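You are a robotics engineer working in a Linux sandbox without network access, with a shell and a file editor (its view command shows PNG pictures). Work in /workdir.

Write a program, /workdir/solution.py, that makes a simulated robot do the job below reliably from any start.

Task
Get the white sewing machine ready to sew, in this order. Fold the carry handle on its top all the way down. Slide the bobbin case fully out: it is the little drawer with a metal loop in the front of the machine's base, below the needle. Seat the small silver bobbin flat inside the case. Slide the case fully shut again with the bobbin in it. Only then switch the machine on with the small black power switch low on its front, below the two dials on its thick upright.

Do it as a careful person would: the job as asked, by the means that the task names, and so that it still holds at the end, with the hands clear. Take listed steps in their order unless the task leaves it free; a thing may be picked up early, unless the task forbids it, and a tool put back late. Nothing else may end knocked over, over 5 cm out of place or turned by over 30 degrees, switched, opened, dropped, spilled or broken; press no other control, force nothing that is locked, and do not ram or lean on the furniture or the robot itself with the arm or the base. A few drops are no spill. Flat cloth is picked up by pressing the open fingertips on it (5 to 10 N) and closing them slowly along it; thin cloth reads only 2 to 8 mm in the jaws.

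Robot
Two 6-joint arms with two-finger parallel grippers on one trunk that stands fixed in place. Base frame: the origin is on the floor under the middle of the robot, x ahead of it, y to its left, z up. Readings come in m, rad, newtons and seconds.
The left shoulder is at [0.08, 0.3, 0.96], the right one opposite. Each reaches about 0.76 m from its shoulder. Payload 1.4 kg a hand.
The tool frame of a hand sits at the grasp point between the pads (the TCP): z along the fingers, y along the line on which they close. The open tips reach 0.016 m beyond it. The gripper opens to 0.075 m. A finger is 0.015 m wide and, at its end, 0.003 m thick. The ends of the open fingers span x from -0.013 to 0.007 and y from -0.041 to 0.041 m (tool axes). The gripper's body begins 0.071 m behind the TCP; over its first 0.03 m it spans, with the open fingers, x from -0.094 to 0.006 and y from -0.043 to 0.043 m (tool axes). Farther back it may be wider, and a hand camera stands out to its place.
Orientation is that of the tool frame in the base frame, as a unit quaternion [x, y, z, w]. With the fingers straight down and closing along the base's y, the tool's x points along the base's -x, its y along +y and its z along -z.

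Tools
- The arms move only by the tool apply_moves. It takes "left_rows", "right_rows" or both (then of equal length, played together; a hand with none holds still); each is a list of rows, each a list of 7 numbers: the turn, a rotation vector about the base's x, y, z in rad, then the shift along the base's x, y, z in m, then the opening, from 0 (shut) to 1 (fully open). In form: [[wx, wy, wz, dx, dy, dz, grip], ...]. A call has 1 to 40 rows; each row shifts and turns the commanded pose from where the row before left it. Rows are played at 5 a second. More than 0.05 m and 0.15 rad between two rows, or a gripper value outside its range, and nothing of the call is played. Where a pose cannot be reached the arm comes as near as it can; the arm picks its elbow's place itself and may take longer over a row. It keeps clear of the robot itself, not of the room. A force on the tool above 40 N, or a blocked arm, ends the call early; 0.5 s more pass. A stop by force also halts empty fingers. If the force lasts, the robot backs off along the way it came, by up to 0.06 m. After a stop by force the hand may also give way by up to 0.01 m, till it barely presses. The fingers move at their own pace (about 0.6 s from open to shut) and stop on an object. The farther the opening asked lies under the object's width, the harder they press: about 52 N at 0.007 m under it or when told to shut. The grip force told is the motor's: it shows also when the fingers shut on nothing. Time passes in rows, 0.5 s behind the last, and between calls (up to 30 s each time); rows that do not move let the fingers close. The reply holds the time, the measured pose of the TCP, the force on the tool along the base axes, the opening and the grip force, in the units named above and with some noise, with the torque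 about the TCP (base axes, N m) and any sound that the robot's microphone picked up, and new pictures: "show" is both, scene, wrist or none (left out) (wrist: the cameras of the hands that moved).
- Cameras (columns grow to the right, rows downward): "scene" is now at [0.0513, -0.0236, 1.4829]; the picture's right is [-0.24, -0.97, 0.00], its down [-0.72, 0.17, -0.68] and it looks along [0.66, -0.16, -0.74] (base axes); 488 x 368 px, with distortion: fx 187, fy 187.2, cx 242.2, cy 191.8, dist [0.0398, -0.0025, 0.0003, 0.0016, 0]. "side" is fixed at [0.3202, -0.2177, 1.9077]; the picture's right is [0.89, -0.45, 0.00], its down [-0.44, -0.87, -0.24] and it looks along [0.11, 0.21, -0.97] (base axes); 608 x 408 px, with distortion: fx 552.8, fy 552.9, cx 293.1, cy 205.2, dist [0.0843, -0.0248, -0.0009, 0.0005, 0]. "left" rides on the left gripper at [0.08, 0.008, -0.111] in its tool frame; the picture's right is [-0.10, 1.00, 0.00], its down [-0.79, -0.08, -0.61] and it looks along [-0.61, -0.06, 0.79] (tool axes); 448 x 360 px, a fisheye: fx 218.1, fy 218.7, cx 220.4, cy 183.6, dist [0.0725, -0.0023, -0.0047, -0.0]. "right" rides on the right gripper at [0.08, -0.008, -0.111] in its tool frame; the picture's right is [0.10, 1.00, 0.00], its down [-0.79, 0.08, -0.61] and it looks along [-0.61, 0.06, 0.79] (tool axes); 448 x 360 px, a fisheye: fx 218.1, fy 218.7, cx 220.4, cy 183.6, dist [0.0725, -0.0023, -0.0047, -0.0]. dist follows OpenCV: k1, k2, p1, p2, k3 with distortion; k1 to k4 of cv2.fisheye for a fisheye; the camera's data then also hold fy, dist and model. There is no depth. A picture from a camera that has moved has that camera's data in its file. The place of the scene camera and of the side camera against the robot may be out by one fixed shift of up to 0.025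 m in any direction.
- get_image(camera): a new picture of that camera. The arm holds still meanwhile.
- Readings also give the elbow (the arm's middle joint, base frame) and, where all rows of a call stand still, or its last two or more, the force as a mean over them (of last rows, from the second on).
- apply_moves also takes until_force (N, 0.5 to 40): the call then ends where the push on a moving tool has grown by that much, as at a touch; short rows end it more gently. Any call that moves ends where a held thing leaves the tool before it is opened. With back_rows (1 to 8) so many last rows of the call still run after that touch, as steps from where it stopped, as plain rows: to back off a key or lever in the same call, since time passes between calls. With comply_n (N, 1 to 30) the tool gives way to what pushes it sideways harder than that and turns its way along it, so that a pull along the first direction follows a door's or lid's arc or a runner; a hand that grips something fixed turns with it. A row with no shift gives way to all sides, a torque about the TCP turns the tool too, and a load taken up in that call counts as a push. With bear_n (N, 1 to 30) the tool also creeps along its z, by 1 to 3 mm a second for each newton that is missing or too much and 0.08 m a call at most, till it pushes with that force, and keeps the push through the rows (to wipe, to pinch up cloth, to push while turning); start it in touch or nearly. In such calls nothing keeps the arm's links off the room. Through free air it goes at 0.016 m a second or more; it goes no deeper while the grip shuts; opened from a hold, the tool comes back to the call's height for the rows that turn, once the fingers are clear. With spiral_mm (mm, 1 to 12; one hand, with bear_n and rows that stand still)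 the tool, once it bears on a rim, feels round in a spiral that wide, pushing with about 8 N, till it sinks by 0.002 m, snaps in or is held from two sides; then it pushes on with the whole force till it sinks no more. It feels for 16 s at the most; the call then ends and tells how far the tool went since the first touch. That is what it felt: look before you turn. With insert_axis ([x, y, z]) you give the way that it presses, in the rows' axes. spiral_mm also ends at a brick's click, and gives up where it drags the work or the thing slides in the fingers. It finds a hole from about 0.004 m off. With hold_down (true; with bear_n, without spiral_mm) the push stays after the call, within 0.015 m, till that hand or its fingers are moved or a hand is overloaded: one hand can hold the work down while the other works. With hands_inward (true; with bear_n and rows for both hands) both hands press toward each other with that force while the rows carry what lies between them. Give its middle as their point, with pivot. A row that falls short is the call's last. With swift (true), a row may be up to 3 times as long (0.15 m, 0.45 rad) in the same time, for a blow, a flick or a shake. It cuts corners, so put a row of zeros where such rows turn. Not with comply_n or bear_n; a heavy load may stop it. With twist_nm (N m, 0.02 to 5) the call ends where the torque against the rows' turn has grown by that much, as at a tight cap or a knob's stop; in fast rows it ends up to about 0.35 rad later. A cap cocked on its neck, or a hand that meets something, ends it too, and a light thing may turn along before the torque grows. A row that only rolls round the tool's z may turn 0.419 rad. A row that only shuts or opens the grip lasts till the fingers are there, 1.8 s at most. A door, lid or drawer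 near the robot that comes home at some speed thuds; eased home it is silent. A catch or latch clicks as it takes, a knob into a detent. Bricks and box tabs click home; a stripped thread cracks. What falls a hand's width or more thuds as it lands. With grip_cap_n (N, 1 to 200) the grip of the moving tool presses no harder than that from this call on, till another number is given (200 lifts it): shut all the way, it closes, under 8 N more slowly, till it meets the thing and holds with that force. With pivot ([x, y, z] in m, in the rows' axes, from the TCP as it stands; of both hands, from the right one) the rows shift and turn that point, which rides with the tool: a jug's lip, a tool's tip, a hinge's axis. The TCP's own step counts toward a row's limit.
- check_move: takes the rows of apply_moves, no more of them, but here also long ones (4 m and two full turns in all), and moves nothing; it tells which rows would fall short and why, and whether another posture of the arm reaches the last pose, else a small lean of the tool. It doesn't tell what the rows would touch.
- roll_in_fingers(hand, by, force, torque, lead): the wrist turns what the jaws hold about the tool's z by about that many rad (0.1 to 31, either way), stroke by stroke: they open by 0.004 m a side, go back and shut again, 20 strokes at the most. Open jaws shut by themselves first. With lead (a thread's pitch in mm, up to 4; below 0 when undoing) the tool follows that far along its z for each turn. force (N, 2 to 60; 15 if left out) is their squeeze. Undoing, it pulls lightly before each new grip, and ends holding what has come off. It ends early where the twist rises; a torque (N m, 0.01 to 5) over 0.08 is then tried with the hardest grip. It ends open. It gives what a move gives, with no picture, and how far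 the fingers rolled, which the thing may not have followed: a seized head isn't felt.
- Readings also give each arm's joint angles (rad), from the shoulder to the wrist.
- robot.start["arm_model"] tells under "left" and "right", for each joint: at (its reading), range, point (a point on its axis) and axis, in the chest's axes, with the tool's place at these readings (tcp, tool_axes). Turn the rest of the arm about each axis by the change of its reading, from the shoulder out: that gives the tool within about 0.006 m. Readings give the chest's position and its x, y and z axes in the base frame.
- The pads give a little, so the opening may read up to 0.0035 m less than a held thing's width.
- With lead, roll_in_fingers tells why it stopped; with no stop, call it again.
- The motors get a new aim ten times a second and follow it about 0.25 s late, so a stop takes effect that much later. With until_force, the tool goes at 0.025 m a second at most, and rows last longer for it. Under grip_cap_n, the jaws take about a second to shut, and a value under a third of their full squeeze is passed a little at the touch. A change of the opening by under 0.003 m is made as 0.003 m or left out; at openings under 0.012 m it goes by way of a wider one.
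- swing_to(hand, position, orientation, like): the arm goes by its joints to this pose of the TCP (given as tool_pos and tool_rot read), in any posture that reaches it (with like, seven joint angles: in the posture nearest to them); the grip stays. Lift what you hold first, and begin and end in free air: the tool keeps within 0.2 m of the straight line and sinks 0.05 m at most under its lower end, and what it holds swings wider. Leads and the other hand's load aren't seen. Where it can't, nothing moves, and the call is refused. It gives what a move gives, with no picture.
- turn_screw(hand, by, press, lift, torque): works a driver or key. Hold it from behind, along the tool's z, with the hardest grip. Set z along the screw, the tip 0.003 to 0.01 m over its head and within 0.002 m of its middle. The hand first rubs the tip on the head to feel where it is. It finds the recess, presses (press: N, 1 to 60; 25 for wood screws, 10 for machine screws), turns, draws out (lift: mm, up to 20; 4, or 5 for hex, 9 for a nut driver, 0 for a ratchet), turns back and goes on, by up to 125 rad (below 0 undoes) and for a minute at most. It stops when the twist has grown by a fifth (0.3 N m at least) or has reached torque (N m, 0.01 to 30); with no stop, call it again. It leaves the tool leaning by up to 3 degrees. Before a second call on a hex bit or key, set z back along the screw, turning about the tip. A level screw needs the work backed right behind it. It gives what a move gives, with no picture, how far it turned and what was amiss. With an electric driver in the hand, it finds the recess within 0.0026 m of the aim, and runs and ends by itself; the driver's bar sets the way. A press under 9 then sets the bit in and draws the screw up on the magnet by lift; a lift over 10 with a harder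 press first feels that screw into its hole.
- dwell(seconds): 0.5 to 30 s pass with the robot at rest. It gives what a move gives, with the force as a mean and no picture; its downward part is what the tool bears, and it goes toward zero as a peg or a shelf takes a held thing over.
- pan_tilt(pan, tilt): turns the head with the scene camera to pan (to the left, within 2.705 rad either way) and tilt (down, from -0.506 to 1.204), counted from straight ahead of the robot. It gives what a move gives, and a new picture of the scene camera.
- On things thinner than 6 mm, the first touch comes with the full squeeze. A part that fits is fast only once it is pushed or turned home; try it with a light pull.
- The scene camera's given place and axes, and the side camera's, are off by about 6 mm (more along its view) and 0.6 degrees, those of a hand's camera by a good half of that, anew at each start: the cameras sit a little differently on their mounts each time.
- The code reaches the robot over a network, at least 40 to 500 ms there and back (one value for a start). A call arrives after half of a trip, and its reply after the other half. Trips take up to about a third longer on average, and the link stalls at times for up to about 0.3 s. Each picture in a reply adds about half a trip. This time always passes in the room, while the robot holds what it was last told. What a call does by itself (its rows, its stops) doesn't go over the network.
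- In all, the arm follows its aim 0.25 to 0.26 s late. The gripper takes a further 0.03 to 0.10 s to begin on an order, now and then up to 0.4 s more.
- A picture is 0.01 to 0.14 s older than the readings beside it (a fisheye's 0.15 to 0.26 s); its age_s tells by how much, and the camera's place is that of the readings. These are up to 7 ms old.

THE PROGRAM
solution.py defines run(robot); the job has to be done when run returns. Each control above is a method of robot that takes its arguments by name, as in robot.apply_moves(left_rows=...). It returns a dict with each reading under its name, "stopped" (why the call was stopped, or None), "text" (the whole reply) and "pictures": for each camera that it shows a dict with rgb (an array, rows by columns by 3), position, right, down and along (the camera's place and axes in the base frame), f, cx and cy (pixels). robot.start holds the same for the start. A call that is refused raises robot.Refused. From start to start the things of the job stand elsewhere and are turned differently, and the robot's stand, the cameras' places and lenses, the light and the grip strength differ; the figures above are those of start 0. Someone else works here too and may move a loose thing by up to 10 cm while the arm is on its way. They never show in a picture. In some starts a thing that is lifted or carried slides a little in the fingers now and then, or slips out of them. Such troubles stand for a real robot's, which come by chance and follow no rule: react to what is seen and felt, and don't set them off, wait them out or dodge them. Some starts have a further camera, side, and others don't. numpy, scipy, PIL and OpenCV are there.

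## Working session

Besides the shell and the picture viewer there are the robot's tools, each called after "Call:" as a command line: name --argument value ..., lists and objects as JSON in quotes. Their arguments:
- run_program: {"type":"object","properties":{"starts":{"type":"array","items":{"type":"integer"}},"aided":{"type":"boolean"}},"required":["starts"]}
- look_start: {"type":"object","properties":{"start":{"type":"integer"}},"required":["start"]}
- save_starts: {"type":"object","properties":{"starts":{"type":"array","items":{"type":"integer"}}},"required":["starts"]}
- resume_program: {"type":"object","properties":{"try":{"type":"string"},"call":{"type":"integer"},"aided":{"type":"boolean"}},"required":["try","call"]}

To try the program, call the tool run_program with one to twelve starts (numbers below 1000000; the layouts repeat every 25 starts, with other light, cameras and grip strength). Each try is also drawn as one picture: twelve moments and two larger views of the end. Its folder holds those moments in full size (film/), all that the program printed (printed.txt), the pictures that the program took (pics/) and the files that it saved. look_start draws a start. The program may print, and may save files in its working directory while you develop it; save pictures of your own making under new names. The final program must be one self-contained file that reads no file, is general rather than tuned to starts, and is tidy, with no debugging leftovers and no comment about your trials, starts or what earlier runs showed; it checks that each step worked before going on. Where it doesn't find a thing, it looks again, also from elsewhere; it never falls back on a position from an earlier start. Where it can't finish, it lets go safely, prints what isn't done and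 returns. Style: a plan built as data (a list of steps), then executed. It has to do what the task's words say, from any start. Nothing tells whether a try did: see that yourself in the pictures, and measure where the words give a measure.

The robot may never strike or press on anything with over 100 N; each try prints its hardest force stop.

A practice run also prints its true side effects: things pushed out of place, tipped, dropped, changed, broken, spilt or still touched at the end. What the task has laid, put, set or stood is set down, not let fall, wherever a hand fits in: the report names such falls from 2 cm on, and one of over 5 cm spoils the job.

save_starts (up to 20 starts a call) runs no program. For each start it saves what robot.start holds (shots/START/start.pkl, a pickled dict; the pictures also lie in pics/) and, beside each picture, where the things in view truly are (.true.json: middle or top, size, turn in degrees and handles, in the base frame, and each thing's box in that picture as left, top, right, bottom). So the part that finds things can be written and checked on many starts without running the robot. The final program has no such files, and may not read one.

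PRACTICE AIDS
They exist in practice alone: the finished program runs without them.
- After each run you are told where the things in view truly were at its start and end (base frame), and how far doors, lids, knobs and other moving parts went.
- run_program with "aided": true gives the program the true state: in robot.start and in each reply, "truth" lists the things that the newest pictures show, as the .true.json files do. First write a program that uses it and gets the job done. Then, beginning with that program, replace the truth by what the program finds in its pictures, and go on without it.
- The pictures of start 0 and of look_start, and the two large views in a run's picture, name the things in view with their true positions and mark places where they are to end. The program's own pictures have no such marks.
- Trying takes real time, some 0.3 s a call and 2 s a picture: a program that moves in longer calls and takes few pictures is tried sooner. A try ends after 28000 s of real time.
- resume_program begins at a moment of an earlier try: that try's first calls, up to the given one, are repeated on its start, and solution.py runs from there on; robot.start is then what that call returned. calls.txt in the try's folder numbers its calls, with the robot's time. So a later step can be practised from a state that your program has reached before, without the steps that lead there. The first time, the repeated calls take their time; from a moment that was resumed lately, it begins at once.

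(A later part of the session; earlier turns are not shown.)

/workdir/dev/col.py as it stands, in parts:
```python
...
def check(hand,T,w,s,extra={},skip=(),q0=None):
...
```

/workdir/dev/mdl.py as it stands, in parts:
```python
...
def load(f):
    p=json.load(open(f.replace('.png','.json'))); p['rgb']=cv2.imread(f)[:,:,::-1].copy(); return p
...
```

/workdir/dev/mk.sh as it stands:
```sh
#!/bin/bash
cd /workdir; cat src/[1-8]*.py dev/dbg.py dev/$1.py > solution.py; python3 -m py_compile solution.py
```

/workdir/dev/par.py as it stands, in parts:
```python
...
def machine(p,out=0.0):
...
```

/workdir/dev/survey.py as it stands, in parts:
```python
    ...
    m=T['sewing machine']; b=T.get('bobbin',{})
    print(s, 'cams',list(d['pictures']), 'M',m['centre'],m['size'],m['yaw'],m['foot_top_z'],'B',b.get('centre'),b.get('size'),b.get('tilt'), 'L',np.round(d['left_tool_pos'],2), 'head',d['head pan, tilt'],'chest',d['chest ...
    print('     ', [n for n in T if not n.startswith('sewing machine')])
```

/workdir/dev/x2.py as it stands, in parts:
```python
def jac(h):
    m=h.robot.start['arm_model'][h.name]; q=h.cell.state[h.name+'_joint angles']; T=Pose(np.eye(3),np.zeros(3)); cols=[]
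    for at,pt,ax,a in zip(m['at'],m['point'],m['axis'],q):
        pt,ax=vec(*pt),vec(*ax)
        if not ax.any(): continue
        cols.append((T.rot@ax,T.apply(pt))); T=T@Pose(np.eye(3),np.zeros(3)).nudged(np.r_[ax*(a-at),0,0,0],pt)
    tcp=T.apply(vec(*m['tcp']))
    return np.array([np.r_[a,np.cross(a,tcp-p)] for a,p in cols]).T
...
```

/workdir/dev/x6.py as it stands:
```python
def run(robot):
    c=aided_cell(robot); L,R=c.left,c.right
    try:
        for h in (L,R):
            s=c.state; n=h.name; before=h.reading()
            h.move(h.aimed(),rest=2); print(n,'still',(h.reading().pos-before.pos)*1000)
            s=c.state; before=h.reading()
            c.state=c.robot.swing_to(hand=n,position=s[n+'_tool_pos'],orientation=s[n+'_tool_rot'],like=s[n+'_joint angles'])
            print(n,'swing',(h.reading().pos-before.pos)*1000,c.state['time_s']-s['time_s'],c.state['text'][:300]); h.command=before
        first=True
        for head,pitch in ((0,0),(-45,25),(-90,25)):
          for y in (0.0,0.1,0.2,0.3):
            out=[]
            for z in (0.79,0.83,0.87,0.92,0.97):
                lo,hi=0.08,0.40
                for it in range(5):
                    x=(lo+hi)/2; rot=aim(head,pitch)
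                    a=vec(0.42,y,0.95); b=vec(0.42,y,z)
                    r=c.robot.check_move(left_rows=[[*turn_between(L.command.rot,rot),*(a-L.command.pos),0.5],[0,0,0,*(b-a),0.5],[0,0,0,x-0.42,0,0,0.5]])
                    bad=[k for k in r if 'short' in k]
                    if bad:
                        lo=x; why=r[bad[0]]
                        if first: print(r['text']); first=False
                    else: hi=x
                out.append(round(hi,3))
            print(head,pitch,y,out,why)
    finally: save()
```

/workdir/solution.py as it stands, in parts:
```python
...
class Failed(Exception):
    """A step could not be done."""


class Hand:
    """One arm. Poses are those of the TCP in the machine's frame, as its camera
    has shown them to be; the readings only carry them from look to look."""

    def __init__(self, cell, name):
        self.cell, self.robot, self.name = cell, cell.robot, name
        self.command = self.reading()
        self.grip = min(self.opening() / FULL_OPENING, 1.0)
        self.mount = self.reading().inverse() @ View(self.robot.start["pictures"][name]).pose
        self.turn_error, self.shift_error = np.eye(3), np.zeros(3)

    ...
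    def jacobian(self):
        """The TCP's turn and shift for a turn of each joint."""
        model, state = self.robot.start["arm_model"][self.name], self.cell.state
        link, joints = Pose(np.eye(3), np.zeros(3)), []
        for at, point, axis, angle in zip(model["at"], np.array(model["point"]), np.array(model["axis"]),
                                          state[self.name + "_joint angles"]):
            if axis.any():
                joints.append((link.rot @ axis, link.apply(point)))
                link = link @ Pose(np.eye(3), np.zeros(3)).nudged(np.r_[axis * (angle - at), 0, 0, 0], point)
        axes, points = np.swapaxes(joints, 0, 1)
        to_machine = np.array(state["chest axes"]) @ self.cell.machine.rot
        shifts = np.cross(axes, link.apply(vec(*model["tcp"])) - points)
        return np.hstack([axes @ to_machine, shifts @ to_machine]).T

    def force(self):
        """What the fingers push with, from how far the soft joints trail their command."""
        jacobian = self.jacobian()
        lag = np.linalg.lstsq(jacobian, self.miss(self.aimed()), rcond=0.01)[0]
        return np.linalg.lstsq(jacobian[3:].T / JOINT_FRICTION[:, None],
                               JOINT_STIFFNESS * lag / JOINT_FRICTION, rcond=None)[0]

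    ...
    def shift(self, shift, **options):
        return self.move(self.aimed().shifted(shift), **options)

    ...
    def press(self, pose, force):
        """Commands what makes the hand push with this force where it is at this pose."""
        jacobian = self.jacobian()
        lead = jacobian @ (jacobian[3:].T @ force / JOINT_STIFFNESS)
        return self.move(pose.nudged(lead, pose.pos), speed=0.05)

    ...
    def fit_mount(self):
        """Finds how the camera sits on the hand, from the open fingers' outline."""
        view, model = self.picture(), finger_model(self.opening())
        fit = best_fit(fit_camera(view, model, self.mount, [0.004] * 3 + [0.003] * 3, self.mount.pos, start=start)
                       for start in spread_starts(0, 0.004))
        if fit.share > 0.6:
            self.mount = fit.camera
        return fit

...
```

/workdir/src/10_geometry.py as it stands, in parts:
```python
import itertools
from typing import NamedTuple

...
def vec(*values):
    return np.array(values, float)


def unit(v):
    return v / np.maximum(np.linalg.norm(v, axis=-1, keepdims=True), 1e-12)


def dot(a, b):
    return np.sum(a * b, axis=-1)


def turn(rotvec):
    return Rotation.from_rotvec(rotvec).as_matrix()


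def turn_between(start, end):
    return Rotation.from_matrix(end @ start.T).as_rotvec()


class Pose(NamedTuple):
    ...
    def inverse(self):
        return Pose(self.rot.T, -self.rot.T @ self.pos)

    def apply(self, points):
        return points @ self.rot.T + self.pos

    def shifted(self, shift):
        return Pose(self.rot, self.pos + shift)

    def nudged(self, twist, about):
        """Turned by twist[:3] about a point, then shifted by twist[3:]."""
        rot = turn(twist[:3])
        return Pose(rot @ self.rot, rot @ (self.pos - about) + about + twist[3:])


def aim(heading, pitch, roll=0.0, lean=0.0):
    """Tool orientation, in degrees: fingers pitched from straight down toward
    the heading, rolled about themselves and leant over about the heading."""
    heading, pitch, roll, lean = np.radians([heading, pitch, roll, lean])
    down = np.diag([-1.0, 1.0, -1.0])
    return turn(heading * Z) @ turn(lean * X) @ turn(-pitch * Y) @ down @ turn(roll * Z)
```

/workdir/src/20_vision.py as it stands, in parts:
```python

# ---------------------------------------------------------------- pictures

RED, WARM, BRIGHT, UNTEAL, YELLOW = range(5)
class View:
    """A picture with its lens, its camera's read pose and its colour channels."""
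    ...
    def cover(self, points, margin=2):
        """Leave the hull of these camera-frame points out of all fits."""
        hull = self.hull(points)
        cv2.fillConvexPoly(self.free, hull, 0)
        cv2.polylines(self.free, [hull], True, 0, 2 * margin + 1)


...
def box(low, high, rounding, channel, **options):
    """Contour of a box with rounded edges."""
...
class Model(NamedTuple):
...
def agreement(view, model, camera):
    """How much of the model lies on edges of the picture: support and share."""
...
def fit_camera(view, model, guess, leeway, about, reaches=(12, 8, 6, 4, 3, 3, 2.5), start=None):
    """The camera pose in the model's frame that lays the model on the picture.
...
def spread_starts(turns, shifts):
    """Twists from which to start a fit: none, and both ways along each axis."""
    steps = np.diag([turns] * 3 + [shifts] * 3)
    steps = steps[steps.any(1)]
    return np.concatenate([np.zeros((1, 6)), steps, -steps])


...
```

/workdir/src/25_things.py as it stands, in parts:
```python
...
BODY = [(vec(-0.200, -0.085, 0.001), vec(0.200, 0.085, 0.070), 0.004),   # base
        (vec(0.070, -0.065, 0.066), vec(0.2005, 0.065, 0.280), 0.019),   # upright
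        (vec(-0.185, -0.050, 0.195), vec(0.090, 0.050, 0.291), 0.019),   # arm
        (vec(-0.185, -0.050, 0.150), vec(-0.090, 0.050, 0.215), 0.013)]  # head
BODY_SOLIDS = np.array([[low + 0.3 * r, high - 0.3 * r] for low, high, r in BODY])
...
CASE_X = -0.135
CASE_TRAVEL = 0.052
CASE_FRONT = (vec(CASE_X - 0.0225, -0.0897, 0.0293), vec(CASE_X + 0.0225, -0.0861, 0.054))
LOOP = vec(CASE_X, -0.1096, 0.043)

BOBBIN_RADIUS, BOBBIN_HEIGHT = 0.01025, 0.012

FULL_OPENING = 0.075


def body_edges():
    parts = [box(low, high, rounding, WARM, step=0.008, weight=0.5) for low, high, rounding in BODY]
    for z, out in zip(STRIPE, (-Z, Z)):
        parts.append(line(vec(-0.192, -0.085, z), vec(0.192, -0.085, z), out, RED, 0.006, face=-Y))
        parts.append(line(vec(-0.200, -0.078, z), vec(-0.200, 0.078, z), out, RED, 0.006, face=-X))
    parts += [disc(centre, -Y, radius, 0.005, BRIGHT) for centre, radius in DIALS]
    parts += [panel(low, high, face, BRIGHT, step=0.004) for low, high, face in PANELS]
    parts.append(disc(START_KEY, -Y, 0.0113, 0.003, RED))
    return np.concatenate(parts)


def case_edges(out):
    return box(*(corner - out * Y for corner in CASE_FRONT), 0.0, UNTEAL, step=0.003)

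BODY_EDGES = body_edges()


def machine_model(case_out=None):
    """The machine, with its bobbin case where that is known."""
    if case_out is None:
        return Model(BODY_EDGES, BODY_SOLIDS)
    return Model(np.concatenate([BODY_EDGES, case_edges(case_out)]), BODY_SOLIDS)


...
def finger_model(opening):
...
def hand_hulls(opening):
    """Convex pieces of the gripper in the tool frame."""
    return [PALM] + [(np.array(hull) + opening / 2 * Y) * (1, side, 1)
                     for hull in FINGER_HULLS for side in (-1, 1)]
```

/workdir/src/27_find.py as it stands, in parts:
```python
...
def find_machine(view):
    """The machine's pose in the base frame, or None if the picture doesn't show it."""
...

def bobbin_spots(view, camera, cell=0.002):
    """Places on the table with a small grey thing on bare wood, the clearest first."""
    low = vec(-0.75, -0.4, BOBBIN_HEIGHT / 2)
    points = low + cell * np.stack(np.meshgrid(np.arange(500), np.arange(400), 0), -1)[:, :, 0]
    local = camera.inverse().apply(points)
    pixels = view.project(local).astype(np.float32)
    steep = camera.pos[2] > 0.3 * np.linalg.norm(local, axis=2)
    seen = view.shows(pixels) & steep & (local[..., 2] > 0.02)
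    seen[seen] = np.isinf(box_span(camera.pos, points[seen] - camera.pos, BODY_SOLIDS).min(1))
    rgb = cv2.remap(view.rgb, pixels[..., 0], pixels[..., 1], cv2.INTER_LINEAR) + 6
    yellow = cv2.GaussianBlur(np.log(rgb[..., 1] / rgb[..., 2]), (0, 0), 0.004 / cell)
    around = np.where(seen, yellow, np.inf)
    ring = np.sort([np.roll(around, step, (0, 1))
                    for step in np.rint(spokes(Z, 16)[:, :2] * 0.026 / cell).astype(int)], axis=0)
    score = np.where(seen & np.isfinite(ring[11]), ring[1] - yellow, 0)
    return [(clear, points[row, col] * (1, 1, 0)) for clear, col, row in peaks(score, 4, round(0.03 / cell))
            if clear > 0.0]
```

```bash
cd /workdir; python3 - <<'E'
p='src/25_things.py'; s=open(p).read()
s=s.replace('''LOOP = vec(CASE_X, -0.1096, 0.043)

BOBBIN_RADIUS, BOBBIN_HEIGHT = 0.01025, 0.012
''','''LOOP = vec(CASE_X, -0.1096, 0.043)
SEAT = vec(CASE_X, -0.109, 0.033)   # middle of the case's floor, with the case out

HANDLE_PIVOT, HANDLE_REACH, HANDLE_TUBE = vec(0, 0.0095, 0.294), 0.041, 0.005
HANDLE_DOWN = np.radians(85)

KNOB = (vec(0.150, -0.078, 0.0895), vec(0.161, -0.0655, 0.1005))   # the switch, when off
SWITCH_TRAVEL = 0.010

KEEP_OUT = np.array([(low, high) for low, high, _ in BODY] + [
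    (vec(0.115, -0.086, 0.135), vec(0.155, -0.06, 0.245)),     # dials
    (vec(-0.072, -0.070, 0.238), vec(-0.048, -0.05, 0.262)),   # tension dial
    (vec(-0.162, -0.057, 0.173), vec(-0.104, -0.05, 0.197)),   # keys
    (vec(-0.165, -0.030, 0.070), vec(-0.105, 0.045, 0.150)),   # needle and presser foot
    (vec(-0.158, -0.166, 0.028), vec(-0.112, -0.08, 0.055)),   # bobbin case, in or out
    (vec(-0.062, -0.040, 0.290), vec(0.130, 0.055, 0.350))])   # handle and spool

BOBBIN_RADIUS, BOBBIN_HEIGHT = 0.01025, 0.012
''')
s=s.replace('''BODY_EDGES = body_edges()
''','''def handle_bar(angle):
    return HANDLE_PIVOT + HANDLE_REACH * vec(0, -np.sin(angle), np.cos(angle))


def handle_edges(angle):
    bar, half = handle_bar(angle), vec(0.05, HANDLE_TUBE, HANDLE_TUBE)
    edges = np.concatenate([box(bar - half, bar + half, 0.98 * HANDLE_TUBE, channel, step=0.005)
                            for channel in (RED, WARM)])
    return edges[np.abs(edges["along"][:, 0]) > 0.5]


def knob_edges(slid):
    return box(*(corner + slid * X for corner in KNOB), 0.0, BRIGHT, step=0.002)


BODY_EDGES = body_edges()
''')
s+='''def block(low, high, step=0.015):
    axes = [np.linspace(a, b, 2 + int((b - a) / step)) for a, b in zip(low, high)]
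    return np.stack(np.meshgrid(*axes), -1).reshape(-1, 3)


def hand_points(opening):
    """Points all over the gripper, with its carriages, motor and camera."""
    half = opening / 2
    fingers = [block((x, -half - thickness, z), (0.006, half + thickness, z))
               for x, thickness, z in ((-0.005, 0.003, 0.016), (-0.018, 0.005, 0.0), (-0.03, 0.009, -0.017),
                                       (-0.045, 0.016, -0.034))]
    return np.concatenate(fingers + [block((-0.094, -half - 0.043, -0.075), (0.006, half + 0.043, -0.05)),
                                     block((-0.1, -0.043, -0.115), (0.006, 0.043, -0.09)),
                                     block((-0.075, -0.031, -0.2), (-0.013, 0.031, -0.13)),
                                     block((0.06, -0.028, -0.145), (0.115, 0.028, -0.1))])


def clearance(pose, opening):
    """How far the gripper stays from the machine."""
    points = pose.apply(hand_points(opening))[:, None]
    gaps = np.maximum(np.maximum(KEEP_OUT[:, 0] - points, points - KEEP_OUT[:, 1]), 0)
    return np.sqrt(dot(gaps, gaps).min())
'''
open(p,'w').write(s)
p='src/10_geometry.py'; s=open(p).read()
s=s.replace('''        return Pose(rot @ self.rot, rot @ (self.pos - about) + about + twist[3:])
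''','''        return Pose(rot @ self.rot, rot @ (self.pos - about) + about + twist[3:])

    def twist_to(self, other):
        return np.r_[turn_between(self.rot, other.rot), other.pos - self.pos]

    def toward(self, other, share):
        return self.nudged(share * self.twist_to(other), self.pos)
''').replace('''def unit(v):''','''def norm(v):
    return np.linalg.norm(v, axis=-1)


def unit(v):''').replace("import NamedTuple","import Callable, NamedTuple")
open(p,'w').write(s)
p='src/27_find.py'; s=open(p).read()
s=s.replace('''def bobbin_spots(''','''def read_part(sight, edges, positions):
    """The position of a moving part that the picture bears out best, or None."""
    support = np.array([agreement(sight.view, Model(edges(position), BODY_SOLIDS), sight.camera)[0]
                        for position in positions])
    best = support.argmax()
    rival = support[np.abs(np.arange(len(positions)) - best) > 6].max()
    return positions[best] if support[best] > max(4, 1.3 * rival) else None


def bobbin_spots(''')
open(p,'w').write(s)
E
cat > src/30_hand.py <<'E'

# ---------------------------------------------------------------- the robot

JOINT_STIFFNESS = vec(80, 80, 80, 10, 10, 10)         # N m per rad
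JOINT_FRICTION = vec(0.35, 1.0, 0.6, 0.1, 0.1, 0.06)  # N m
DETOURS = [vec(0, 0, 0)] + [size * way for size in (0.025, 0.05, 0.08, 0.12) for way in (-Y, -X, Z, -X - Y)]


class Failed(Exception):
    """A step could not be done."""


class Sight(NamedTuple):
    view: View
    camera: Pose
    placed: bool


class Hand:
    """One arm. Poses are those of the TCP in the machine's frame, as its camera
    has shown them to be; the readings only carry them from look to look."""

    def __init__(self, cell, name):
        self.cell, self.robot, self.name = cell, cell.robot, name
        self.grip = min(self.opening() / FULL_OPENING, 1.0)
        self.mount = self.reading().inverse() @ View(self.robot.start["pictures"][name]).pose
        self.command = None
        self.forget()

    def forget(self):
        self.turn_error, self.shift_error, self.last_placed = np.eye(3), np.zeros(3), None

    def reads(self, what):
        return self.cell.state[f"{self.name}_{what}"]

    def reading(self):
        return Pose(Rotation.from_quat(self.reads("tool_rot")).as_matrix(), vec(*self.reads("tool_pos")))

    def opening(self):
        return self.reads("width")

    def true_pose(self, reading):
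        read = self.cell.machine.inverse() @ reading
        return Pose(self.turn_error @ read.rot, read.pos + self.shift_error)

    def read_pose(self, pose):
        return self.cell.machine @ Pose(self.turn_error.T @ pose.rot, pose.pos - self.shift_error)

    def pose(self):
        return self.true_pose(self.reading())

    def aimed(self):
        return self.true_pose(self.command)

    def joints(self):
        """Axis and a point of each joint, and the TCP, in the chest's axes."""
        model = self.robot.start["arm_model"][self.name]
        link, joints = Pose(np.eye(3), np.zeros(3)), []
        for at, point, axis, angle in zip(model["at"], np.array(model["point"]), np.array(model["axis"]),
                                          self.reads("joint angles")):
            if axis.any():
                joints.append((link.rot @ axis, link.apply(point)))
                link = link @ Pose(np.eye(3), np.zeros(3)).nudged(np.r_[axis * (angle - at), 0, 0, 0], point)
        return *np.swapaxes(joints, 0, 1), link.apply(vec(*model["tcp"]))

    def chest(self):
        state = self.cell.state
        return self.cell.machine.inverse() @ Pose(np.array(state["chest axes"]).T, vec(*state["chest position"]))

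    def heading_to(self, point):
        """The heading in degrees from the shoulder to a point."""
        x, y, _ = point - self.chest().apply(self.joints()[1][0])
        return np.degrees(np.arctan2(y, x))

    def jacobian(self):
        """The TCP's turn and shift for a turn of each joint."""
        axes, points, tcp = self.joints()
        rot = self.chest().rot
        return np.vstack([rot @ axes.T, rot @ np.cross(axes, tcp - points).T])

    def force(self):
        """What the fingers push with, from how far the soft joints trail their command."""
        jacobian = self.jacobian()
        lag = np.linalg.lstsq(jacobian, self.pose().twist_to(self.aimed()), rcond=0.01)[0]
        return np.linalg.lstsq(jacobian[3:].T / JOINT_FRICTION[:, None],
                               JOINT_STIFFNESS * lag / JOINT_FRICTION, rcond=None)[0]

    # -- moving

    def anchor(self):
        """Makes the place where the arm stands its command."""
        self.command = self.reading()
        self.cell.state = self.robot.swing_to(hand=self.name, position=self.reads("tool_pos"),
                                              orientation=self.reads("tool_rot"), like=self.reads("joint angles"))

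    def steps(self, poses):
        stops = [self.command, *map(self.read_pose, poses)]
        return [start.twist_to(end) for start, end in zip(stops, stops[1:])]

    def listed(self, rows):
        return {self.name + "_rows": [[*map(float, row), self.grip] for row in rows]}

    def can_reach(self, *poses):
        reply = self.robot.check_move(**self.listed(self.steps(poses)))
        return not any("would fall short" in key for key in reply)

    def play(self, rows, **options):
        for first in range(0, len(rows), 40):
            part = rows[first:first + 40]
            self.cell.state = state = self.robot.apply_moves(**self.listed(part), **options)
            if state["stopped"] or any("out of reach" in key for key in state):
                self.anchor()
                raise Failed(f"the {self.name} hand was stopped: {state['stopped'] or 'out of reach'}")
            for row in part:
                self.command = self.command.nudged(row, self.command.pos)

    def move(self, *poses, speed=0.15):
        rows = []
        for step in self.steps(poses):
            count = int(max(1, np.ceil(norm(step[3:]) * 5 / speed), np.ceil(norm(step[:3]) / 0.12)))
            rows += [step / count] * count
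        self.play(rows)

    def route(self, target):
        """Poses that lead to the target clear of the machine and the robot, or None."""
        start, opening = self.pose(), self.opening()
        margin = min(0.025, clearance(start, opening), clearance(target, opening)) - 0.002
        for detour in DETOURS:
            stops = [start, *(start.toward(target, share).shifted(detour) for share in (0.25, 0.75)), target]
            if all(clearance(a.toward(b, share), opening) > margin
                   for a, b in zip(stops, stops[1:]) for share in np.linspace(1, 0, 6, endpoint=False)):
                if self.can_reach(*stops[1:]):
                    return stops[1:]
        return None

    def travel(self, *targets):
        """Goes through free air to the first of the targets that it can get to."""
        for target in targets:
            route = self.route(target)
            if route:
                self.move(*route)
                return target
        raise Failed(f"the {self.name} hand has no clear way")

    def guide(self, target, tolerance=0.0015, limit=7.0):
        """Leads the soft joints along a straight line, by what they still fall
        short of it, till the hand is there or presses on something."""
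        back = self.pose().pos - target.pos
        count = int(np.ceil(norm(back) / 0.01))
        for left in [*np.linspace(1, 0, count + 1)[1:], 0, 0, 0]:
            miss = self.pose().twist_to(target.shifted(left * back))
            arrived = not left and norm(miss[3:]) < tolerance and norm(miss[:3]) < 0.03
            if arrived or dot(self.force(), unit(miss[3:])) > limit:
                return
            self.move(self.aimed().nudged(miss, self.aimed().pos), speed=0.05)

    def press(self, pose, force, speed=0.05):
        """Commands what makes the hand push with this force where it is at this pose."""
        jacobian = self.jacobian()
        lead = jacobian @ (jacobian[3:].T @ force / JOINT_STIFFNESS)
        self.move(pose.nudged(lead, pose.pos), speed=speed)

    def set_opening(self, width, force=200):
        self.grip = float(np.clip(width / FULL_OPENING, 0, 1))
        self.play([np.zeros(6)] * 2, grip_cap_n=force)

    # -- looking

    def picture(self):
        return View(self.robot.get_image(camera=self.name)["pictures"][self.name])

    def fit_mount(self):
        """Finds how the camera sits on the hand, from the open fingers' outline."""
        view, model = self.picture(), finger_model(self.opening())
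        fit = best_fit(fit_camera(view, model, self.mount, [0.004] * 3 + [0.003] * 3, self.mount.pos, start=start)
                       for start in spread_starts(0, 0.004))
        if fit.share > 0.6:
            self.mount = fit.camera
        return fit.share > 0.6

    def leeway(self):
        """How far the pose may have drifted since the last look: turn and shift."""
        if self.last_placed is None:
            return 0.05, 0.018
        angle, distance = norm(self.last_placed.twist_to(self.reading()).reshape(2, 3))
        return min(0.018 + 0.02 * angle + 0.08 * distance, 0.05), min(0.004 + 0.02 * distance, 0.009)

    def glance(self):
        """Takes a picture and corrects the hand's pose by the machine, if that shows in it."""
        view = self.picture()
        for hull in hand_hulls(self.opening()):
            view.cover(self.mount.inverse().apply(hull))
        tool, model, leeway = self.pose(), machine_model(self.cell.case_out), self.leeway()
        fit = best_fit(fit_camera(view, model, tool @ self.mount, np.repeat(leeway, 3), tool.pos, start=start)
                       for start in spread_starts(*leeway))
        placed = fit.share > 0.48 and fit.support > 30
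        if placed:
            seen, read = fit.camera @ self.mount.inverse(), self.cell.machine.inverse() @ self.reading()
            self.turn_error, self.shift_error = seen.rot @ read.rot.T, seen.pos - read.pos
            self.last_placed = self.reading()
        return Sight(view, self.pose() @ self.mount, placed)

    def look(self):
        for _ in range(2):
            sight = self.glance()
            if sight.placed:
                return sight
        raise Failed(f"the {self.name} camera does not see the machine where it should be")


class Cell:
    """The robot and what it knows of its work."""

    def __init__(self, robot):
        self.robot, self.state = robot, robot.start
        self.machine = None    # its pose in the base frame
        self.case_out = None   # how far the bobbin case was last seen to be out
        self.bobbin = None     # its middle as last seen, in the machine's frame
        self.left, self.right = Hand(self, "left"), Hand(self, "right")
E
cat > src/40_steps.py <<'E'

# ---------------------------------------------------------------- the steps

POSTS = {"left": Pose(aim(0, 15, lean=5), vec(-0.26, -0.14, 0.14)),
         "right": Pose(aim(85, 38), vec(0.03, -0.28, 0.14))}
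WAYS_OUT = {"left": 0.04 * Z, "right": vec(0, -0.04, 0.02)}
LOOP_OPENING, PICK_OPENING, RELEASE_OPENING = 0.02, 0.045, 0.027
HOLD = vec(0.0015, 0, 0.0095)     # where the pads take the bobbin, in the tool frame
TIP = vec(0.006, 0, 0.016)        # corner of the fingertips, in the tool frame
GENTLE_STEP, MOST_FORCE = 1.0, 16.0


def tool_at(rot, tool_point, place):
    return Pose(rot, place - rot @ tool_point)


def go_to_post(hand):
    post = POSTS[hand.name]
    hand.travel(post, post.shifted(0.04 * Z), post.shifted(0.03 * X - 0.03 * Y))


def back_off(hand):
    """Stops pressing and lifts the fingers clear of what they were at."""
    here = hand.pose()
    hand.move(here, speed=0.05)
    hand.move(here.shifted(WAYS_OUT[hand.name]), speed=0.06)


# -- taking bearings

def find_bearings(cell):
    pan, tilt = cell.robot.start["head pan, tilt"]
    cell.machine = None
    for turn_by, tilt_by in ((0, 0), (0.2, -0.1), (-0.3, 0.1), (0.5, 0.1)):
        reply = cell.robot.pan_tilt(pan=pan + turn_by, tilt=tilt + tilt_by)
        cell.machine = find_machine(View(reply["pictures"]["scene"]))
        if cell.machine:
            break
    else:
        raise Failed("the sewing machine is not in sight")
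    left, right = cell.left, cell.right
    for hand in (left, right):
        hand.forget()
        hand.anchor()
    left.fit_mount()
    go_to_post(right)
    right.fit_mount()
    right.look()
    cell.machine = cell.machine.shifted(-cell.machine.rot @ right.shift_error)
    right.shift_error = np.zeros(3)


# -- the carry handle

def read_handle(cell):
    hand, bar = cell.right, handle_bar(0)
    heading = hand.heading_to(bar)
    away = turn(np.radians(heading) * Z) @ -X
    hand.set_opening(0)
    for distance, height in ((0.21, -0.03), (0.17, -0.005), (0.24, 0.0)):
        hand.travel(Pose(aim(heading, 72), bar + distance * away + height * Z))
        angle = read_part(hand.look(), handle_edges, np.radians(np.arange(-4, 92, 2)))
        if angle is not None:
            return angle
    raise Failed("the carry handle cannot be made out")


def fold_handle(cell):
    hand, angle = cell.right, read_handle(cell)
    rot = aim(hand.heading_to(handle_bar(0)), 72)
    pad = vec(0.006, 0, -0.004)

    def on_bar(angle):
        return tool_at(rot, pad, handle_bar(angle) + HANDLE_TUBE * Z)

    above = on_bar(angle).shifted(0.014 * Z)
    hand.move(tool_at(rot, pad, handle_bar(0) + 0.02 * Z - 0.15 * unit(rot[:, 2] * (1, 1, 0))))
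    hand.glance()
    hand.move(tool_at(rot, pad, handle_bar(0) + 0.022 * Z), above)
    hand.guide(above, tolerance=0.003)
    for step in np.linspace(angle, HANDLE_DOWN, 9):
        hand.press(on_bar(step), -8 * Z - 1.5 * np.cos(step) * Y)
    hand.press(on_bar(HANDLE_DOWN), -11 * Z)
    back_off(hand)


def handle_is_down(cell):
    angle = read_handle(cell)
    go_to_post(cell.right)
    return angle > HANDLE_DOWN - np.radians(6)


# -- the bobbin case

def read_case(cell):
    out = read_part(cell.left.look(), case_edges, np.arange(-0.003, CASE_TRAVEL + 0.0035, 0.0005))
    if out is None:
        raise Failed("the bobbin case cannot be made out")
    cell.case_out = float(np.clip(out, 0, CASE_TRAVEL))
    return cell.case_out


def loop_pose(out):
    return tool_at(aim(0, 30, lean=15), 0.005 * Z, LOOP - out * Y)


def near_case(cell):
    hand = cell.left
    if norm(hand.pose().pos - LOOP) > 0.13:
        go_to_post(hand)
        hand.look()
    hand.travel(loop_pose(0.02).shifted(vec(-0.03, -0.01, 0.055)))


def slide_case(cell, goal):
    """Takes the case by its loop and slides it with the least force that moves it."""
    hand = cell.left
    hand.set_opening(LOOP_OPENING)
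    near_case(cell)
    grasp = loop_pose(read_case(cell))
    above = grasp.shifted(vec(0, -0.007, 0.026))
    hand.move(above)
    hand.look()
    hand.guide(above, tolerance=0.002)
    out = read_case(cell)
    hand.guide(loop_pose(out))
    hand.set_opening(0)
    held, way = hand.pose().shifted(out * Y), -Y if goal else Y
    force, stalls = 2.0, 0
    cell.case_out = None
    while stalls < 1:
        if hand.opening() < 0.002 or force > MOST_FORCE:
            raise Failed("the bobbin case does not follow the fingers")
        here = held.shifted((hand.pose().pos - held.pos) * Y)
        hand.press(here, force * way, speed=0.05 if abs(goal - out) > 0.012 else 0.008)
        before, out = out, read_case(cell)
        cell.case_out = None
        if abs(out - before) < 0.003:
            force += GENTLE_STEP
            stalls += abs(goal - out) < 0.0012 and abs(out - before) < 0.0006
    hand.move(held.shifted(-goal * Y), speed=0.05)
    hand.set_opening(LOOP_OPENING)
    back_off(hand)


def open_case(cell):
    slide_case(cell, CASE_TRAVEL)


def shut_case(cell):
    slide_case(cell, 0.0)


def case_is_out(cell):
    return read_case(cell) > CASE_TRAVEL - 0.0012


def case_is_shut(cell):
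    return read_case(cell) < 0.0012


# -- the bobbin

def grasps(hand, bobbin):
    """Grasps of a flat bobbin that keep clear of the machine, the handiest first."""
    radial = hand.heading_to(bobbin)
    choices = sorted(itertools.product(range(-75, 76, 15), (25, 15, 5, 35, 45)),
                     key=lambda choice: abs(choice[0]) + 2.5 * abs(choice[1] - 24))
    for heading, pitch in choices:
        grasp = tool_at(aim(radial + heading, pitch), HOLD, bobbin + 0.0015 * Z)
        if all(clearance(grasp.shifted(height * Z), PICK_OPENING) > 0.01 for height in (0, 0.03, 0.06, 0.1)):
            yield grasp


def choose_grasp(hand, bobbin):
    for grasp in grasps(hand, bobbin):
        toward_robot = 0.012 * unit((hand.chest().pos - bobbin) * (1, 1, 0))
        if hand.can_reach(grasp.shifted(0.1 * Z), grasp, grasp.shifted(toward_robot - 0.012 * Z)):
            return grasp
    raise Failed("the bobbin lies out of reach")


def pick_bobbin(cell):
    hand = cell.left
    go_to_post(hand)
    hand.set_opening(PICK_OPENING)
    hand.look()
    cell.bobbin = see_bobbin(cell)
    grasp = choose_grasp(hand, cell.bobbin)
    hand.travel(grasp.shifted(0.1 * Z))
    for height in (0.05, 0.022):
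        hand.glance()
        cell.bobbin = see_bobbin(cell)
        grasp = tool_at(grasp.rot, HOLD, cell.bobbin + 0.0015 * Z)
        hand.move(grasp.shifted(height * Z))
        hand.guide(grasp.shifted(height * Z), tolerance=0.003)
    hand.glance()
    cell.bobbin = see_bobbin(cell)
    hand.guide(tool_at(grasp.rot, HOLD, cell.bobbin + 0.0015 * Z))
    hand.glance()
    hand.set_opening(0, force=20)
    held = hand.pose().inverse().apply(cell.bobbin) * (1, 0, 1)
    hand.glance()
    hand.move(hand.pose().shifted(0.05 * Z), speed=0.06)
    hand.glance()
    if not 0.016 < hand.opening() < 0.023:
        raise Failed("the fingers missed the bobbin")
    return held


def seat_bobbin(cell):
    hand, held = cell.left, pick_bobbin(cell)
    seated = tool_at(aim(0, 25, lean=10), held, SEAT + (BOBBIN_HEIGHT / 2 + 0.0015) * Z)
    hand.travel(seated.shifted(vec(-0.05, -0.02, 0.045)))
    hand.look()
    above = seated.shifted(vec(0, -0.004, 0.03))
    hand.move(above)
    hand.look()
    hand.guide(above, tolerance=0.002)
    hand.look()
    hand.guide(seated.shifted(0.012 * Z))
    hand.look()
    hand.guide(seated)
    hand.glance()
    hand.set_opening(RELEASE_OPENING)
    hand.glance()
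    hand.guide(above, tolerance=0.005)


def bobbin_is_seated(cell):
    cell.left.look()
    near_case(cell)
    cell.left.look()
    return True


# -- the power switch

def read_switch(cell):
    hand = cell.right
    hand.travel(Pose(aim(65, 55, -85), vec(0.125, -0.135, 0.13)))
    slid = read_part(hand.look(), knob_edges, np.arange(-0.002, SWITCH_TRAVEL + 0.0025, 0.0005))
    return slid


def switch_on(cell):
    hand = cell.right
    hand.set_opening(0)
    read_switch(cell)
    low, high = KNOB
    beside = tool_at(aim(80, 80, -90), TIP, vec(low[0] - 0.007, high[1] - 0.005, (low[2] + high[2]) / 2))
    ready = beside.shifted(-0.02 * Y)
    hand.travel(ready.shifted(-0.02 * Y))
    hand.look()
    hand.guide(ready, tolerance=0.002)
    hand.look()
    hand.guide(beside)
    force, stalls = 2.0, 0
    while stalls < 2:
        if force > MOST_FORCE:
            raise Failed("the power switch does not give")
        before = hand.pose().apply(TIP)[0]
        hand.press(beside.shifted((hand.pose().pos - beside.pos) * X), force * X)
        hand.glance()
        tip = hand.pose().apply(TIP)[0]
        if tip - before < 0.002:
            force += GENTLE_STEP
            stalls += tip > low[0] + 0.75 * SWITCH_TRAVEL
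    hand.move(beside.shifted(0.008 * X), speed=0.05)
    hand.move(ready.shifted(-0.02 * Y), speed=0.06)


def switch_is_on(cell):
    read_switch(cell)
    return True


def clear_hands(cell):
    for hand in (cell.left, cell.right):
        go_to_post(hand)
E
cat > src/50_plan.py <<'E'


# ---------------------------------------------------------------- the plan

class Step(NamedTuple):
    goal: str
    act: Callable
    check: Callable = lambda cell: True
    tries: int = 1


PLAN = [
    Step("find the sewing machine", find_bearings),
    Step("fold the carry handle down", fold_handle, handle_is_down),
    Step("slide the bobbin case out", open_case, case_is_out),
    Step("seat the bobbin in the case", seat_bobbin, bobbin_is_seated),
    Step("slide the bobbin case shut", shut_case, case_is_shut),
    Step("take the left hand away", lambda cell: go_to_post(cell.left)),
    Step("switch the machine on", switch_on, switch_is_on),
    Step("take the hands away", clear_hands),
]


def carry_out(cell, step):
    for _ in range(step.tries):
        try:
            step.act(cell)
            if step.check(cell):
                return True
            print(f"The check after '{step.goal}' failed.")
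        except (Failed, cell.robot.Refused) as trouble:
            print(f"Trouble with '{step.goal}': {trouble}")
    return False


def run(robot):
    cell = Cell(robot)
    for index, step in enumerate(PLAN):
        if not carry_out(cell, step):
            print("Not done: " + "; ".join(step.goal for step in PLAN[index:]) + ".")
            return
    print("The sewing machine is ready to sew.")
E
cat > dev/dbg.py <<'E'

import pickle, time, traceback
np.set_printoptions(precision=4,suppress=True,linewidth=200)
LOG=[]; SIGHTS=[]; CELL=[]
class Rec:
    def __init__(s,r): s.r=r; s.start=r.start; s.Refused=r.Refused; LOG.append(('start',r.start))
    def __getattr__(s,n):
        f=getattr(s.r,n)
        def g(**k):
            r=f(**k); LOG.append(((n,k),r))
            if r.get('heard'): print('      HEARD',r['heard'])
            if r.get('stopped'): print('      STOPPED',r['stopped'])
            for key in r:
                if 'out of reach' in key or ('fall short' in key): print('      ',n,key,str(r[key])[:130])
            return r
        return g
def truth(name=None):
    for _,r in LOG[::-1]:
        T={t['name']:t for t in r.get('truth') or []}
        if name in T: return T[name]
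def now(n):
    t=truth(n); return t and t['now']
def true_frame():
    m=truth('sewing machine'); return Pose(turn(np.radians(m['yaw'])*Z),vec(*m['centre'][:2],0.77))
def true_bobbin(): return true_frame().inverse().apply(vec(*truth('bobbin')['centre']))
def facts():
    if not truth('sewing machine'): return ''
    m=truth('sewing machine')
    return f"| H{now('sewing machine carry handle')} C{now('bobbin case')} P{now('sewing machine power')} B{(true_bobbin()*1000).round()}{truth('bobbin')['tilt']} M{m['centre'][:2]}{m['yaw']}"
def mm(v): return (np.asarray(v)*1000).round(1)
def show(h,tag,target=None):
    p=h.pose(); s=f"{len(LOG):3d} {tag:9s}{h.name[0]} at{mm(p.pos)}"
    if target is not None: s+=f" miss{mm(p.pos-target.pos)}{np.degrees(turn_between(target.rot,p.rot)).round(1)}"
    print(' '.join(f"{s} F{h.force().round(1)} w{h.opening()} {facts()}".split()))
def wrap(name,after):
    f=getattr(Hand,name)
    def g(h,*a,**k):
        r=f(h,*a,**k); after(h,a,k,r); return r
    setattr(Hand,name,g)
wrap('guide',lambda h,a,k,r: show(h,'guide',a[0]))
wrap('travel',lambda h,a,k,r: show(h,'travel',r))
wrap('press',lambda h,a,k,r: show(h,f'press{norm(a[1]):.1f}',a[0]))
wrap('set_opening',lambda h,a,k,r: show(h,'open'))
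_best=best_fit; LAST=[None]
def best_fit(fits):
    LAST[0]=_best(fits); return LAST[0]
wrap('fit_mount',lambda h,a,k,r: print('   mount',h.name,round(LAST[0].share,2)))
_glance=Hand.glance
def glance(h):
    p=h.pose(); s=_glance(h); q=h.pose(); f=LAST[0]
    SIGHTS.append(dict(k=len(LOG),hand=h.name,camera=tuple(s.camera),tool=tuple(q),mount=tuple(h.mount),w=h.opening(),placed=s.placed,share=f.share,support=f.support,case=h.cell.case_out))
    print(' '.join(f"{len(LOG):3d} look {f.share:.2f} {f.support:.0f} d{mm(q.pos-p.pos)}{np.degrees(turn_between(p.rot,q.rot)).round(1)} now{mm(q.pos)} {'' if s.placed else 'UNPLACED'}".split())); return s
Hand.glance=glance
_read=read_part
def read_part(sight,edges,positions):
    r=_read(sight,edges,positions); print('   read',edges.__name__,None if r is None else round(float(np.degrees(r) if 'handle' in edges.__name__ else r*1000),1)); return r
_carry=carry_out
def carry_out(cell,step):
    print('==',step.goal,cell.state['time_s']); return _carry(cell,step)
_run=run
def run(robot):
    t=time.time()
    try: _run(Rec(robot))
    except Exception: traceback.print_exc(file=__import__('sys').stdout)
    finally:
        pickle.dump(LOG,open('log.pkl','wb')); pickle.dump(SIGHTS,open('sights.pkl','wb')); print('real',round(time.time()-t),facts()); print('\n'*3+'.'*1500)
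E
cat > dev/x7.py <<'E'
def see_bobbin(cell):
    return true_bobbin()
E
dev/mk.sh x7; python3 - <<'E'
import pickle
s=pickle.load(open('/workdir/shots/0/start.pkl','rb')); print(list(s))
E
```

```text
['stopped', 'text', 'time_s', 'left_tool_pos', 'left_tool_rot', 'left_contact_force', 'left_moment', 'left_width', 'left_finger_force', 'left_joint angles', 'left_elbow', 'right_tool_pos', 'right_tool_rot', 'right_contact_force', 'right_moment', 'right_width', 'right_finger_force', 'right_joint angles', 'right_elbow', 'chest position', 'chest axes', 'head pan, tilt', 'pictures', 'arm_model']
```

Call:
run_program --starts '[16,2]' --aided true

```text
start 16: the program ran to its end; ended at 20 s after 18 calls; force stops 0; side effects: sewing machine carry handle was not taken as far as it goes; picture: runs/011_start16/film.png
truly, at the start (base frame, m): sewing machine carry handle middle [0.513, 0.053, 1.095], turned to 0.0 degrees (shut 0.0, open 85.0); bobbin case middle [0.366, 0.09, 0.806], slid to 0.0 (shut 0.0, open 0.052); bobbin middle [0.275, 0.22, 0.776], turned -75.0 degrees; sewing machine bobbin case top [0.375, 0.099, 0.803], turned -45.0 degrees; sewing machine power middle [0.568, -0.118, 0.865], slid to 0.0 (shut 0.0, open 0.01); presser foot lever middle [0.434, 0.124, 0.898], slid to 0.0 (shut 0.0, open 0.012); sewing machine start key middle [0.366, 0.112, 0.955], slid to -0.0 (shut 0.0, open 0.003); sewing machine reverse key middle [0.391, 0.087, 0.955], slid to -0.0 (shut 0.0, open 0.003); sewing machine length dial middle [0.55, -0.108, 0.92], turned to 100.0 degrees (shut 0.0, open 150.0); sewing machine tension dial middle [0.423, 0.041, 1.02], turned to 50.0 degrees (shut 0.0, open 100.0); sewing machine middle [0.509,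 0.042, 0.916], turned -45.0 degrees; sewing machine stitch dial middle [0.55, -0.108, 0.995], turned to 0.0 degrees (shut 0.0, open 110.0); sewing machine plug middle [0.678, -0.226, 0.88], turned -135.0 degrees; sewing machine handwheel middle [0.662, -0.111, 0.995], turned to 0.0 degrees (shut 0.0, open 360.0); sewing machine cord middle [0.689, -0.162, 0.789]; thread spool middle [0.612, -0.011, 1.09], turned 135.0 degrees
truly, at the end (base frame, m): sewing machine carry handle middle [0.513, 0.053, 1.095], turned to 0.0 degrees (shut 0.0, open 85.0); bobbin case middle [0.366, 0.09, 0.806], slid to 0.0 (shut 0.0, open 0.052); bobbin middle [0.275, 0.22, 0.776], turned -75.0 degrees; sewing machine bobbin case top [0.375, 0.099, 0.803], turned -45.0 degrees; sewing machine power middle [0.568, -0.118, 0.865], slid to 0.0 (shut 0.0, open 0.01); presser foot lever middle [0.434, 0.124, 0.898], slid to 0.0 (shut 0.0, open 0.012); sewing machine tension dial middle [0.423, 0.041, 1.02], turned to 50.0 degrees (shut 0.0, open 100.0); sewing machine start key middle [0.366, 0.112, 0.955], slid to -0.0 (shut 0.0, open 0.003); sewing machine reverse key middle [0.391, 0.087, 0.955], slid to -0.0 (shut 0.0, open 0.003); sewing machine stitch dial middle [0.55, -0.108, 0.995], turned to 0.0 degrees (shut 0.0, open 110.0); sewing machine length dial middle [0.55, -0.108, 0.92], turned to 100.0 degrees (shut 0.0, open 150.0); thread spool middle [0.612, -0.011, 1.09], turned 135.0 degrees; sewing machine middle [0.509, 0.042, 0.916], turned -45.0 degrees; sewing machine handwheel middle [0.662, -0.111, 0.995], turned to 0.0 degrees (shut 0.0, open 360.0); sewing machine plug middle [0.678, -0.226, 0.88], turned -135.0 degrees
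truly, parts that move: sewing machine carry handle turns from 0 (shut) to 85 (open) degrees: 0 at the start, 0 to 0 on the way, 0 at the end; bobbin case slides from 0 (shut) to 52 (open) mm: 0 at the start, 0 to 0 on the way, 0 at the end; sewing machine power slides from 0 (shut) to 10 (open) mm: 0 at the start, 0 to 0 on the way, 0 at the end; presser foot lever slides from 0 (shut) to 12 (open) mm: 0 at the start, 0 to 0 on the way, 0 at the end; sewing machine start key slides from 0 (shut) to 3 (open) mm: -0 at the start, -0 to -0 on the way, -0 at the end; sewing machine reverse key slides from 0 (shut) to 3 (open) mm: -0 at the start, -0 to -0 on the way, -0 at the end; sewing machine length dial turns from 0 (shut) to 150 (open) degrees: 100 at the start, 100 to 100 on the way, 100 at the end; sewing machine tension dial turns from 0 (shut) to 100 (open) degrees: 50 at the start, 50 to 50 on the way, 50 at the end
. 0.9] w0.0 | H0.0 C0.0 P0.0 B[-291. -40. 6.]0 M[0.509, 0.042]-45.0
13 look 0.70 125 d[-6.5 -3.8 2.1][ 0.5 0.1 -1.5] now[ -33.2 -204.9 299.5]
   read handle_edges None
15 travel r at[ -24.7 -160.4 327.2] miss[-2.5 -1.3 -2.8][-0.1 0. -0.3] F[-0. -2.4 1.3] w0.0 | H0.0 C0.0 P0.0 B[-291. -40. 6.]0 M[0.509, 0.042]-45.0
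16 look 0.72 96 d[-2.1 1.8 1.3][-0.7 0. -0.1] now[ -26.9 -158.5 328.5]
   read handle_edges None
18 travel r at[ -31.4 -225.2 339. ] miss[0. 3.2 4. ][ 0.9 0.1 -0. ] F[ 0.1 -1. -0.2] w0.0 | H0.0 C0.0 P0.0 B[-291. -40. 6.]0 M[0.509, 0.042]-45.0
19 look 0.71 87 d[ 0.6 -2.1 -0.7][ 0.7 -0. 0. ] now[ -30.8 -227.3 338.3]
   read handle_edges None
Trouble with 'fold the carry handle down': the carry handle cannot be made out
Not done: fold the carry handle down; slide the bobbin case out; seat the bobbin in the case; slide the bobbin case shut; take the left hand away; switch the machine on; take the hands away.
real 30 | H0.0 C0.0 P0.0 B[-291.  -40.    6.]0 M[0.509, 0.042]-45.0



............................................................................................................................................................................................................................................................................................................................................................................................................................................................................................................................................................................................................................................................................................................................................................................................................................................................................................................................................................................................................................................................................................................................................................................................................................................................................................................................................................................................................................................................................................................................................................

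start 2: the program ran to its end; ended at 29 s after 25 calls; force stops 0; side effects: sewing machine carry handle was not taken as far as it goes; picture: runs/011_start2/film.png
truly, at the start (base frame, m): sewing machine carry handle middle [0.583, -0.018, 1.095], turned to 0.0 degrees (shut 0.0, open 85.0); bobbin case middle [0.436, 0.019, 0.806], slid to 0.0 (shut 0.0, open 0.052); bobbin middle [0.218, 0.233, 0.776], turned 162.0 degrees; sewing machine bobbin case top [0.445, 0.028, 0.803], turned -45.0 degrees; sewing machine power middle [0.639, -0.188, 0.865], slid to 0.0 (shut 0.0, open 0.01); sewing machine length dial middle [0.621, -0.178, 0.92], turned to 100.0 degrees (shut 0.0, open 150.0); sewing machine start key middle [0.437, 0.041, 0.955], slid to -0.0 (shut 0.0, open 0.003); presser foot lever middle [0.504, 0.053, 0.898], slid to 0.0 (shut 0.0, open 0.012); sewing machine stitch dial middle [0.62, -0.179, 0.995], turned to 0.0 degrees (shut 0.0, open 110.0); sewing machine reverse key middle [0.462, 0.016, 0.955], slid to -0.0 (shut 0.0, open 0.003); sewing machine tension dial middle [0.493, -0.03, 1.02], turned to 50.0 degrees (shut 0.0, open 100.0); sewing machine middle [0.58, -0.028, 0.916], turned -45.0 degrees; sewing machine plug middle [0.749, -0.296, 0.88], turned -135.0 degrees; sewing machine handwheel middle [0.733, -0.181, 0.995], turned to 0.0 degrees (shut 0.0, open 360.0); sewing machine cord middle [0.76, -0.232, 0.789]; thread spool middle [0.682, -0.081, 1.09], turned 135.0 degrees
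truly, at the end (base frame, m): sewing machine carry handle middle [0.583, -0.018, 1.095], turned to -0.0 degrees (shut 0.0, open 85.0); bobbin case middle [0.436, 0.019, 0.806], slid to 0.0 (shut 0.0, open 0.052); bobbin middle [0.218, 0.233, 0.776], turned 162.0 degrees; sewing machine bobbin case top [0.445, 0.028, 0.803], turned -45.0 degrees; sewing machine power middle [0.639, -0.188, 0.865], slid to 0.0 (shut 0.0, open 0.01); thread spool middle [0.682, -0.081, 1.09], turned 135.0 degrees; sewing machine tension dial middle [0.493, -0.03, 1.02], turned to 50.0 degrees (shut 0.0, open 100.0); sewing machine stitch dial middle [0.62, -0.179, 0.995], turned to 0.0 degrees (shut 0.0, open 110.0); sewing machine reverse key middle [0.462, 0.016, 0.955], slid to -0.0 (shut 0.0, open 0.003); sewing machine middle [0.58, -0.028, 0.916], turned -45.0 degrees; sewing machine start key middle [0.437, 0.041, 0.955], slid to -0.0 (shut 0.0, open 0.003); sewing machine handwheel middle [0.733, -0.181, 0.995], turned to -0.0 degrees (shut 0.0, open 360.0); presser foot lever middle [0.504, 0.053, 0.898], slid to 0.0 (shut 0.0, open 0.012); sewing machine length dial middle [0.621, -0.178, 0.92], turned to 100.0 degrees (shut 0.0, open 150.0); sewing machine plug middle [0.749, -0.296, 0.88], turned -135.0 degrees; sewing machine cord middle [0.76, -0.232, 0.789]
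truly, parts that move: sewing machine carry handle turns from 0 (shut) to 85 (open) degrees: 0 at the start, 0 to 0 on the way, -0 at the end; bobbin case slides from 0 (shut) to 52 (open) mm: 0 at the start, 0 to 0 on the way, 0 at the end; sewing machine power slides from 0 (shut) to 10 (open) mm: 0 at the start, 0 to 0 on the way, 0 at the end; sewing machine length dial turns from 0 (shut) to 150 (open) degrees: 100 at the start, 100 to 100 on the way, 100 at the end; sewing machine start key slides from 0 (shut) to 3 (open) mm: -0 at the start, -0 to -0 on the way, -0 at the end; presser foot lever slides from 0 (shut) to 12 (open) mm: 0 at the start, 0 to 0 on the way, 0 at the end; sewing machine stitch dial turns from 0 (shut) to 110 (open) degrees: 0 at the start, 0 to 0 on the way, 0 at the end; sewing machine reverse key slides from 0 (shut) to 3 (open) mm: -0 at the start, -0 to -0 on the way, -0 at the end
0.4 -0.6 0.1] F[-0. 0.5 -0.7] w0.0 | H0.0 C0.0 P0.0 B[-441. -71. 6.]0 M[0.58, -0.028]-45.0
19 look 0.68 80 d[-1.6 -0.1 -0.6][ 0.1 -0.1 -0. ] now[ -71.5 -217.1 338.2]
   read handle_edges 8.0
21 look 0.57 50 d[1.9 0.6 1. ][-0.1 0.1 0. ] now[ -41.4 -129.1 358.7]
24 guide r at[ 1.3 8.5 357.4] miss[-0.4 -0.7 -0.6][-0.4 0.1 -0. ] F[0.2 0.4 0.1] w0.0 | H0.0 C0.0 P0.0 B[-441. -71. 6.]0 M[0.58, -0.028]-45.0
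      STOPPED stopped in row 11 (right hand): the arm was blocked (hand on something outside); the commanded pose is now the measured one
Trouble with 'fold the carry handle down': the right hand was stopped: stopped in row 11 (right hand): the arm was blocked (hand on something outside); the commanded pose is now the measured one
Not done: fold the carry handle down; slide the bobbin case out; seat the bobbin in the case; slide the bobbin case shut; take the left hand away; switch the machine on; take the hands away.
real 44 | H-0.0 C0.0 P0.0 B[-441.  -71.    6.]0 M[0.58, -0.028]-45.0



............................................................................................................................................................................................................................................................................................................................................................................................................................................................................................................................................................................................................................................................................................................................................................................................................................................................................................................................................................................................................................................................................................................................................................................................................................................................................................................................................................................................................................................................................................................................................................
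```

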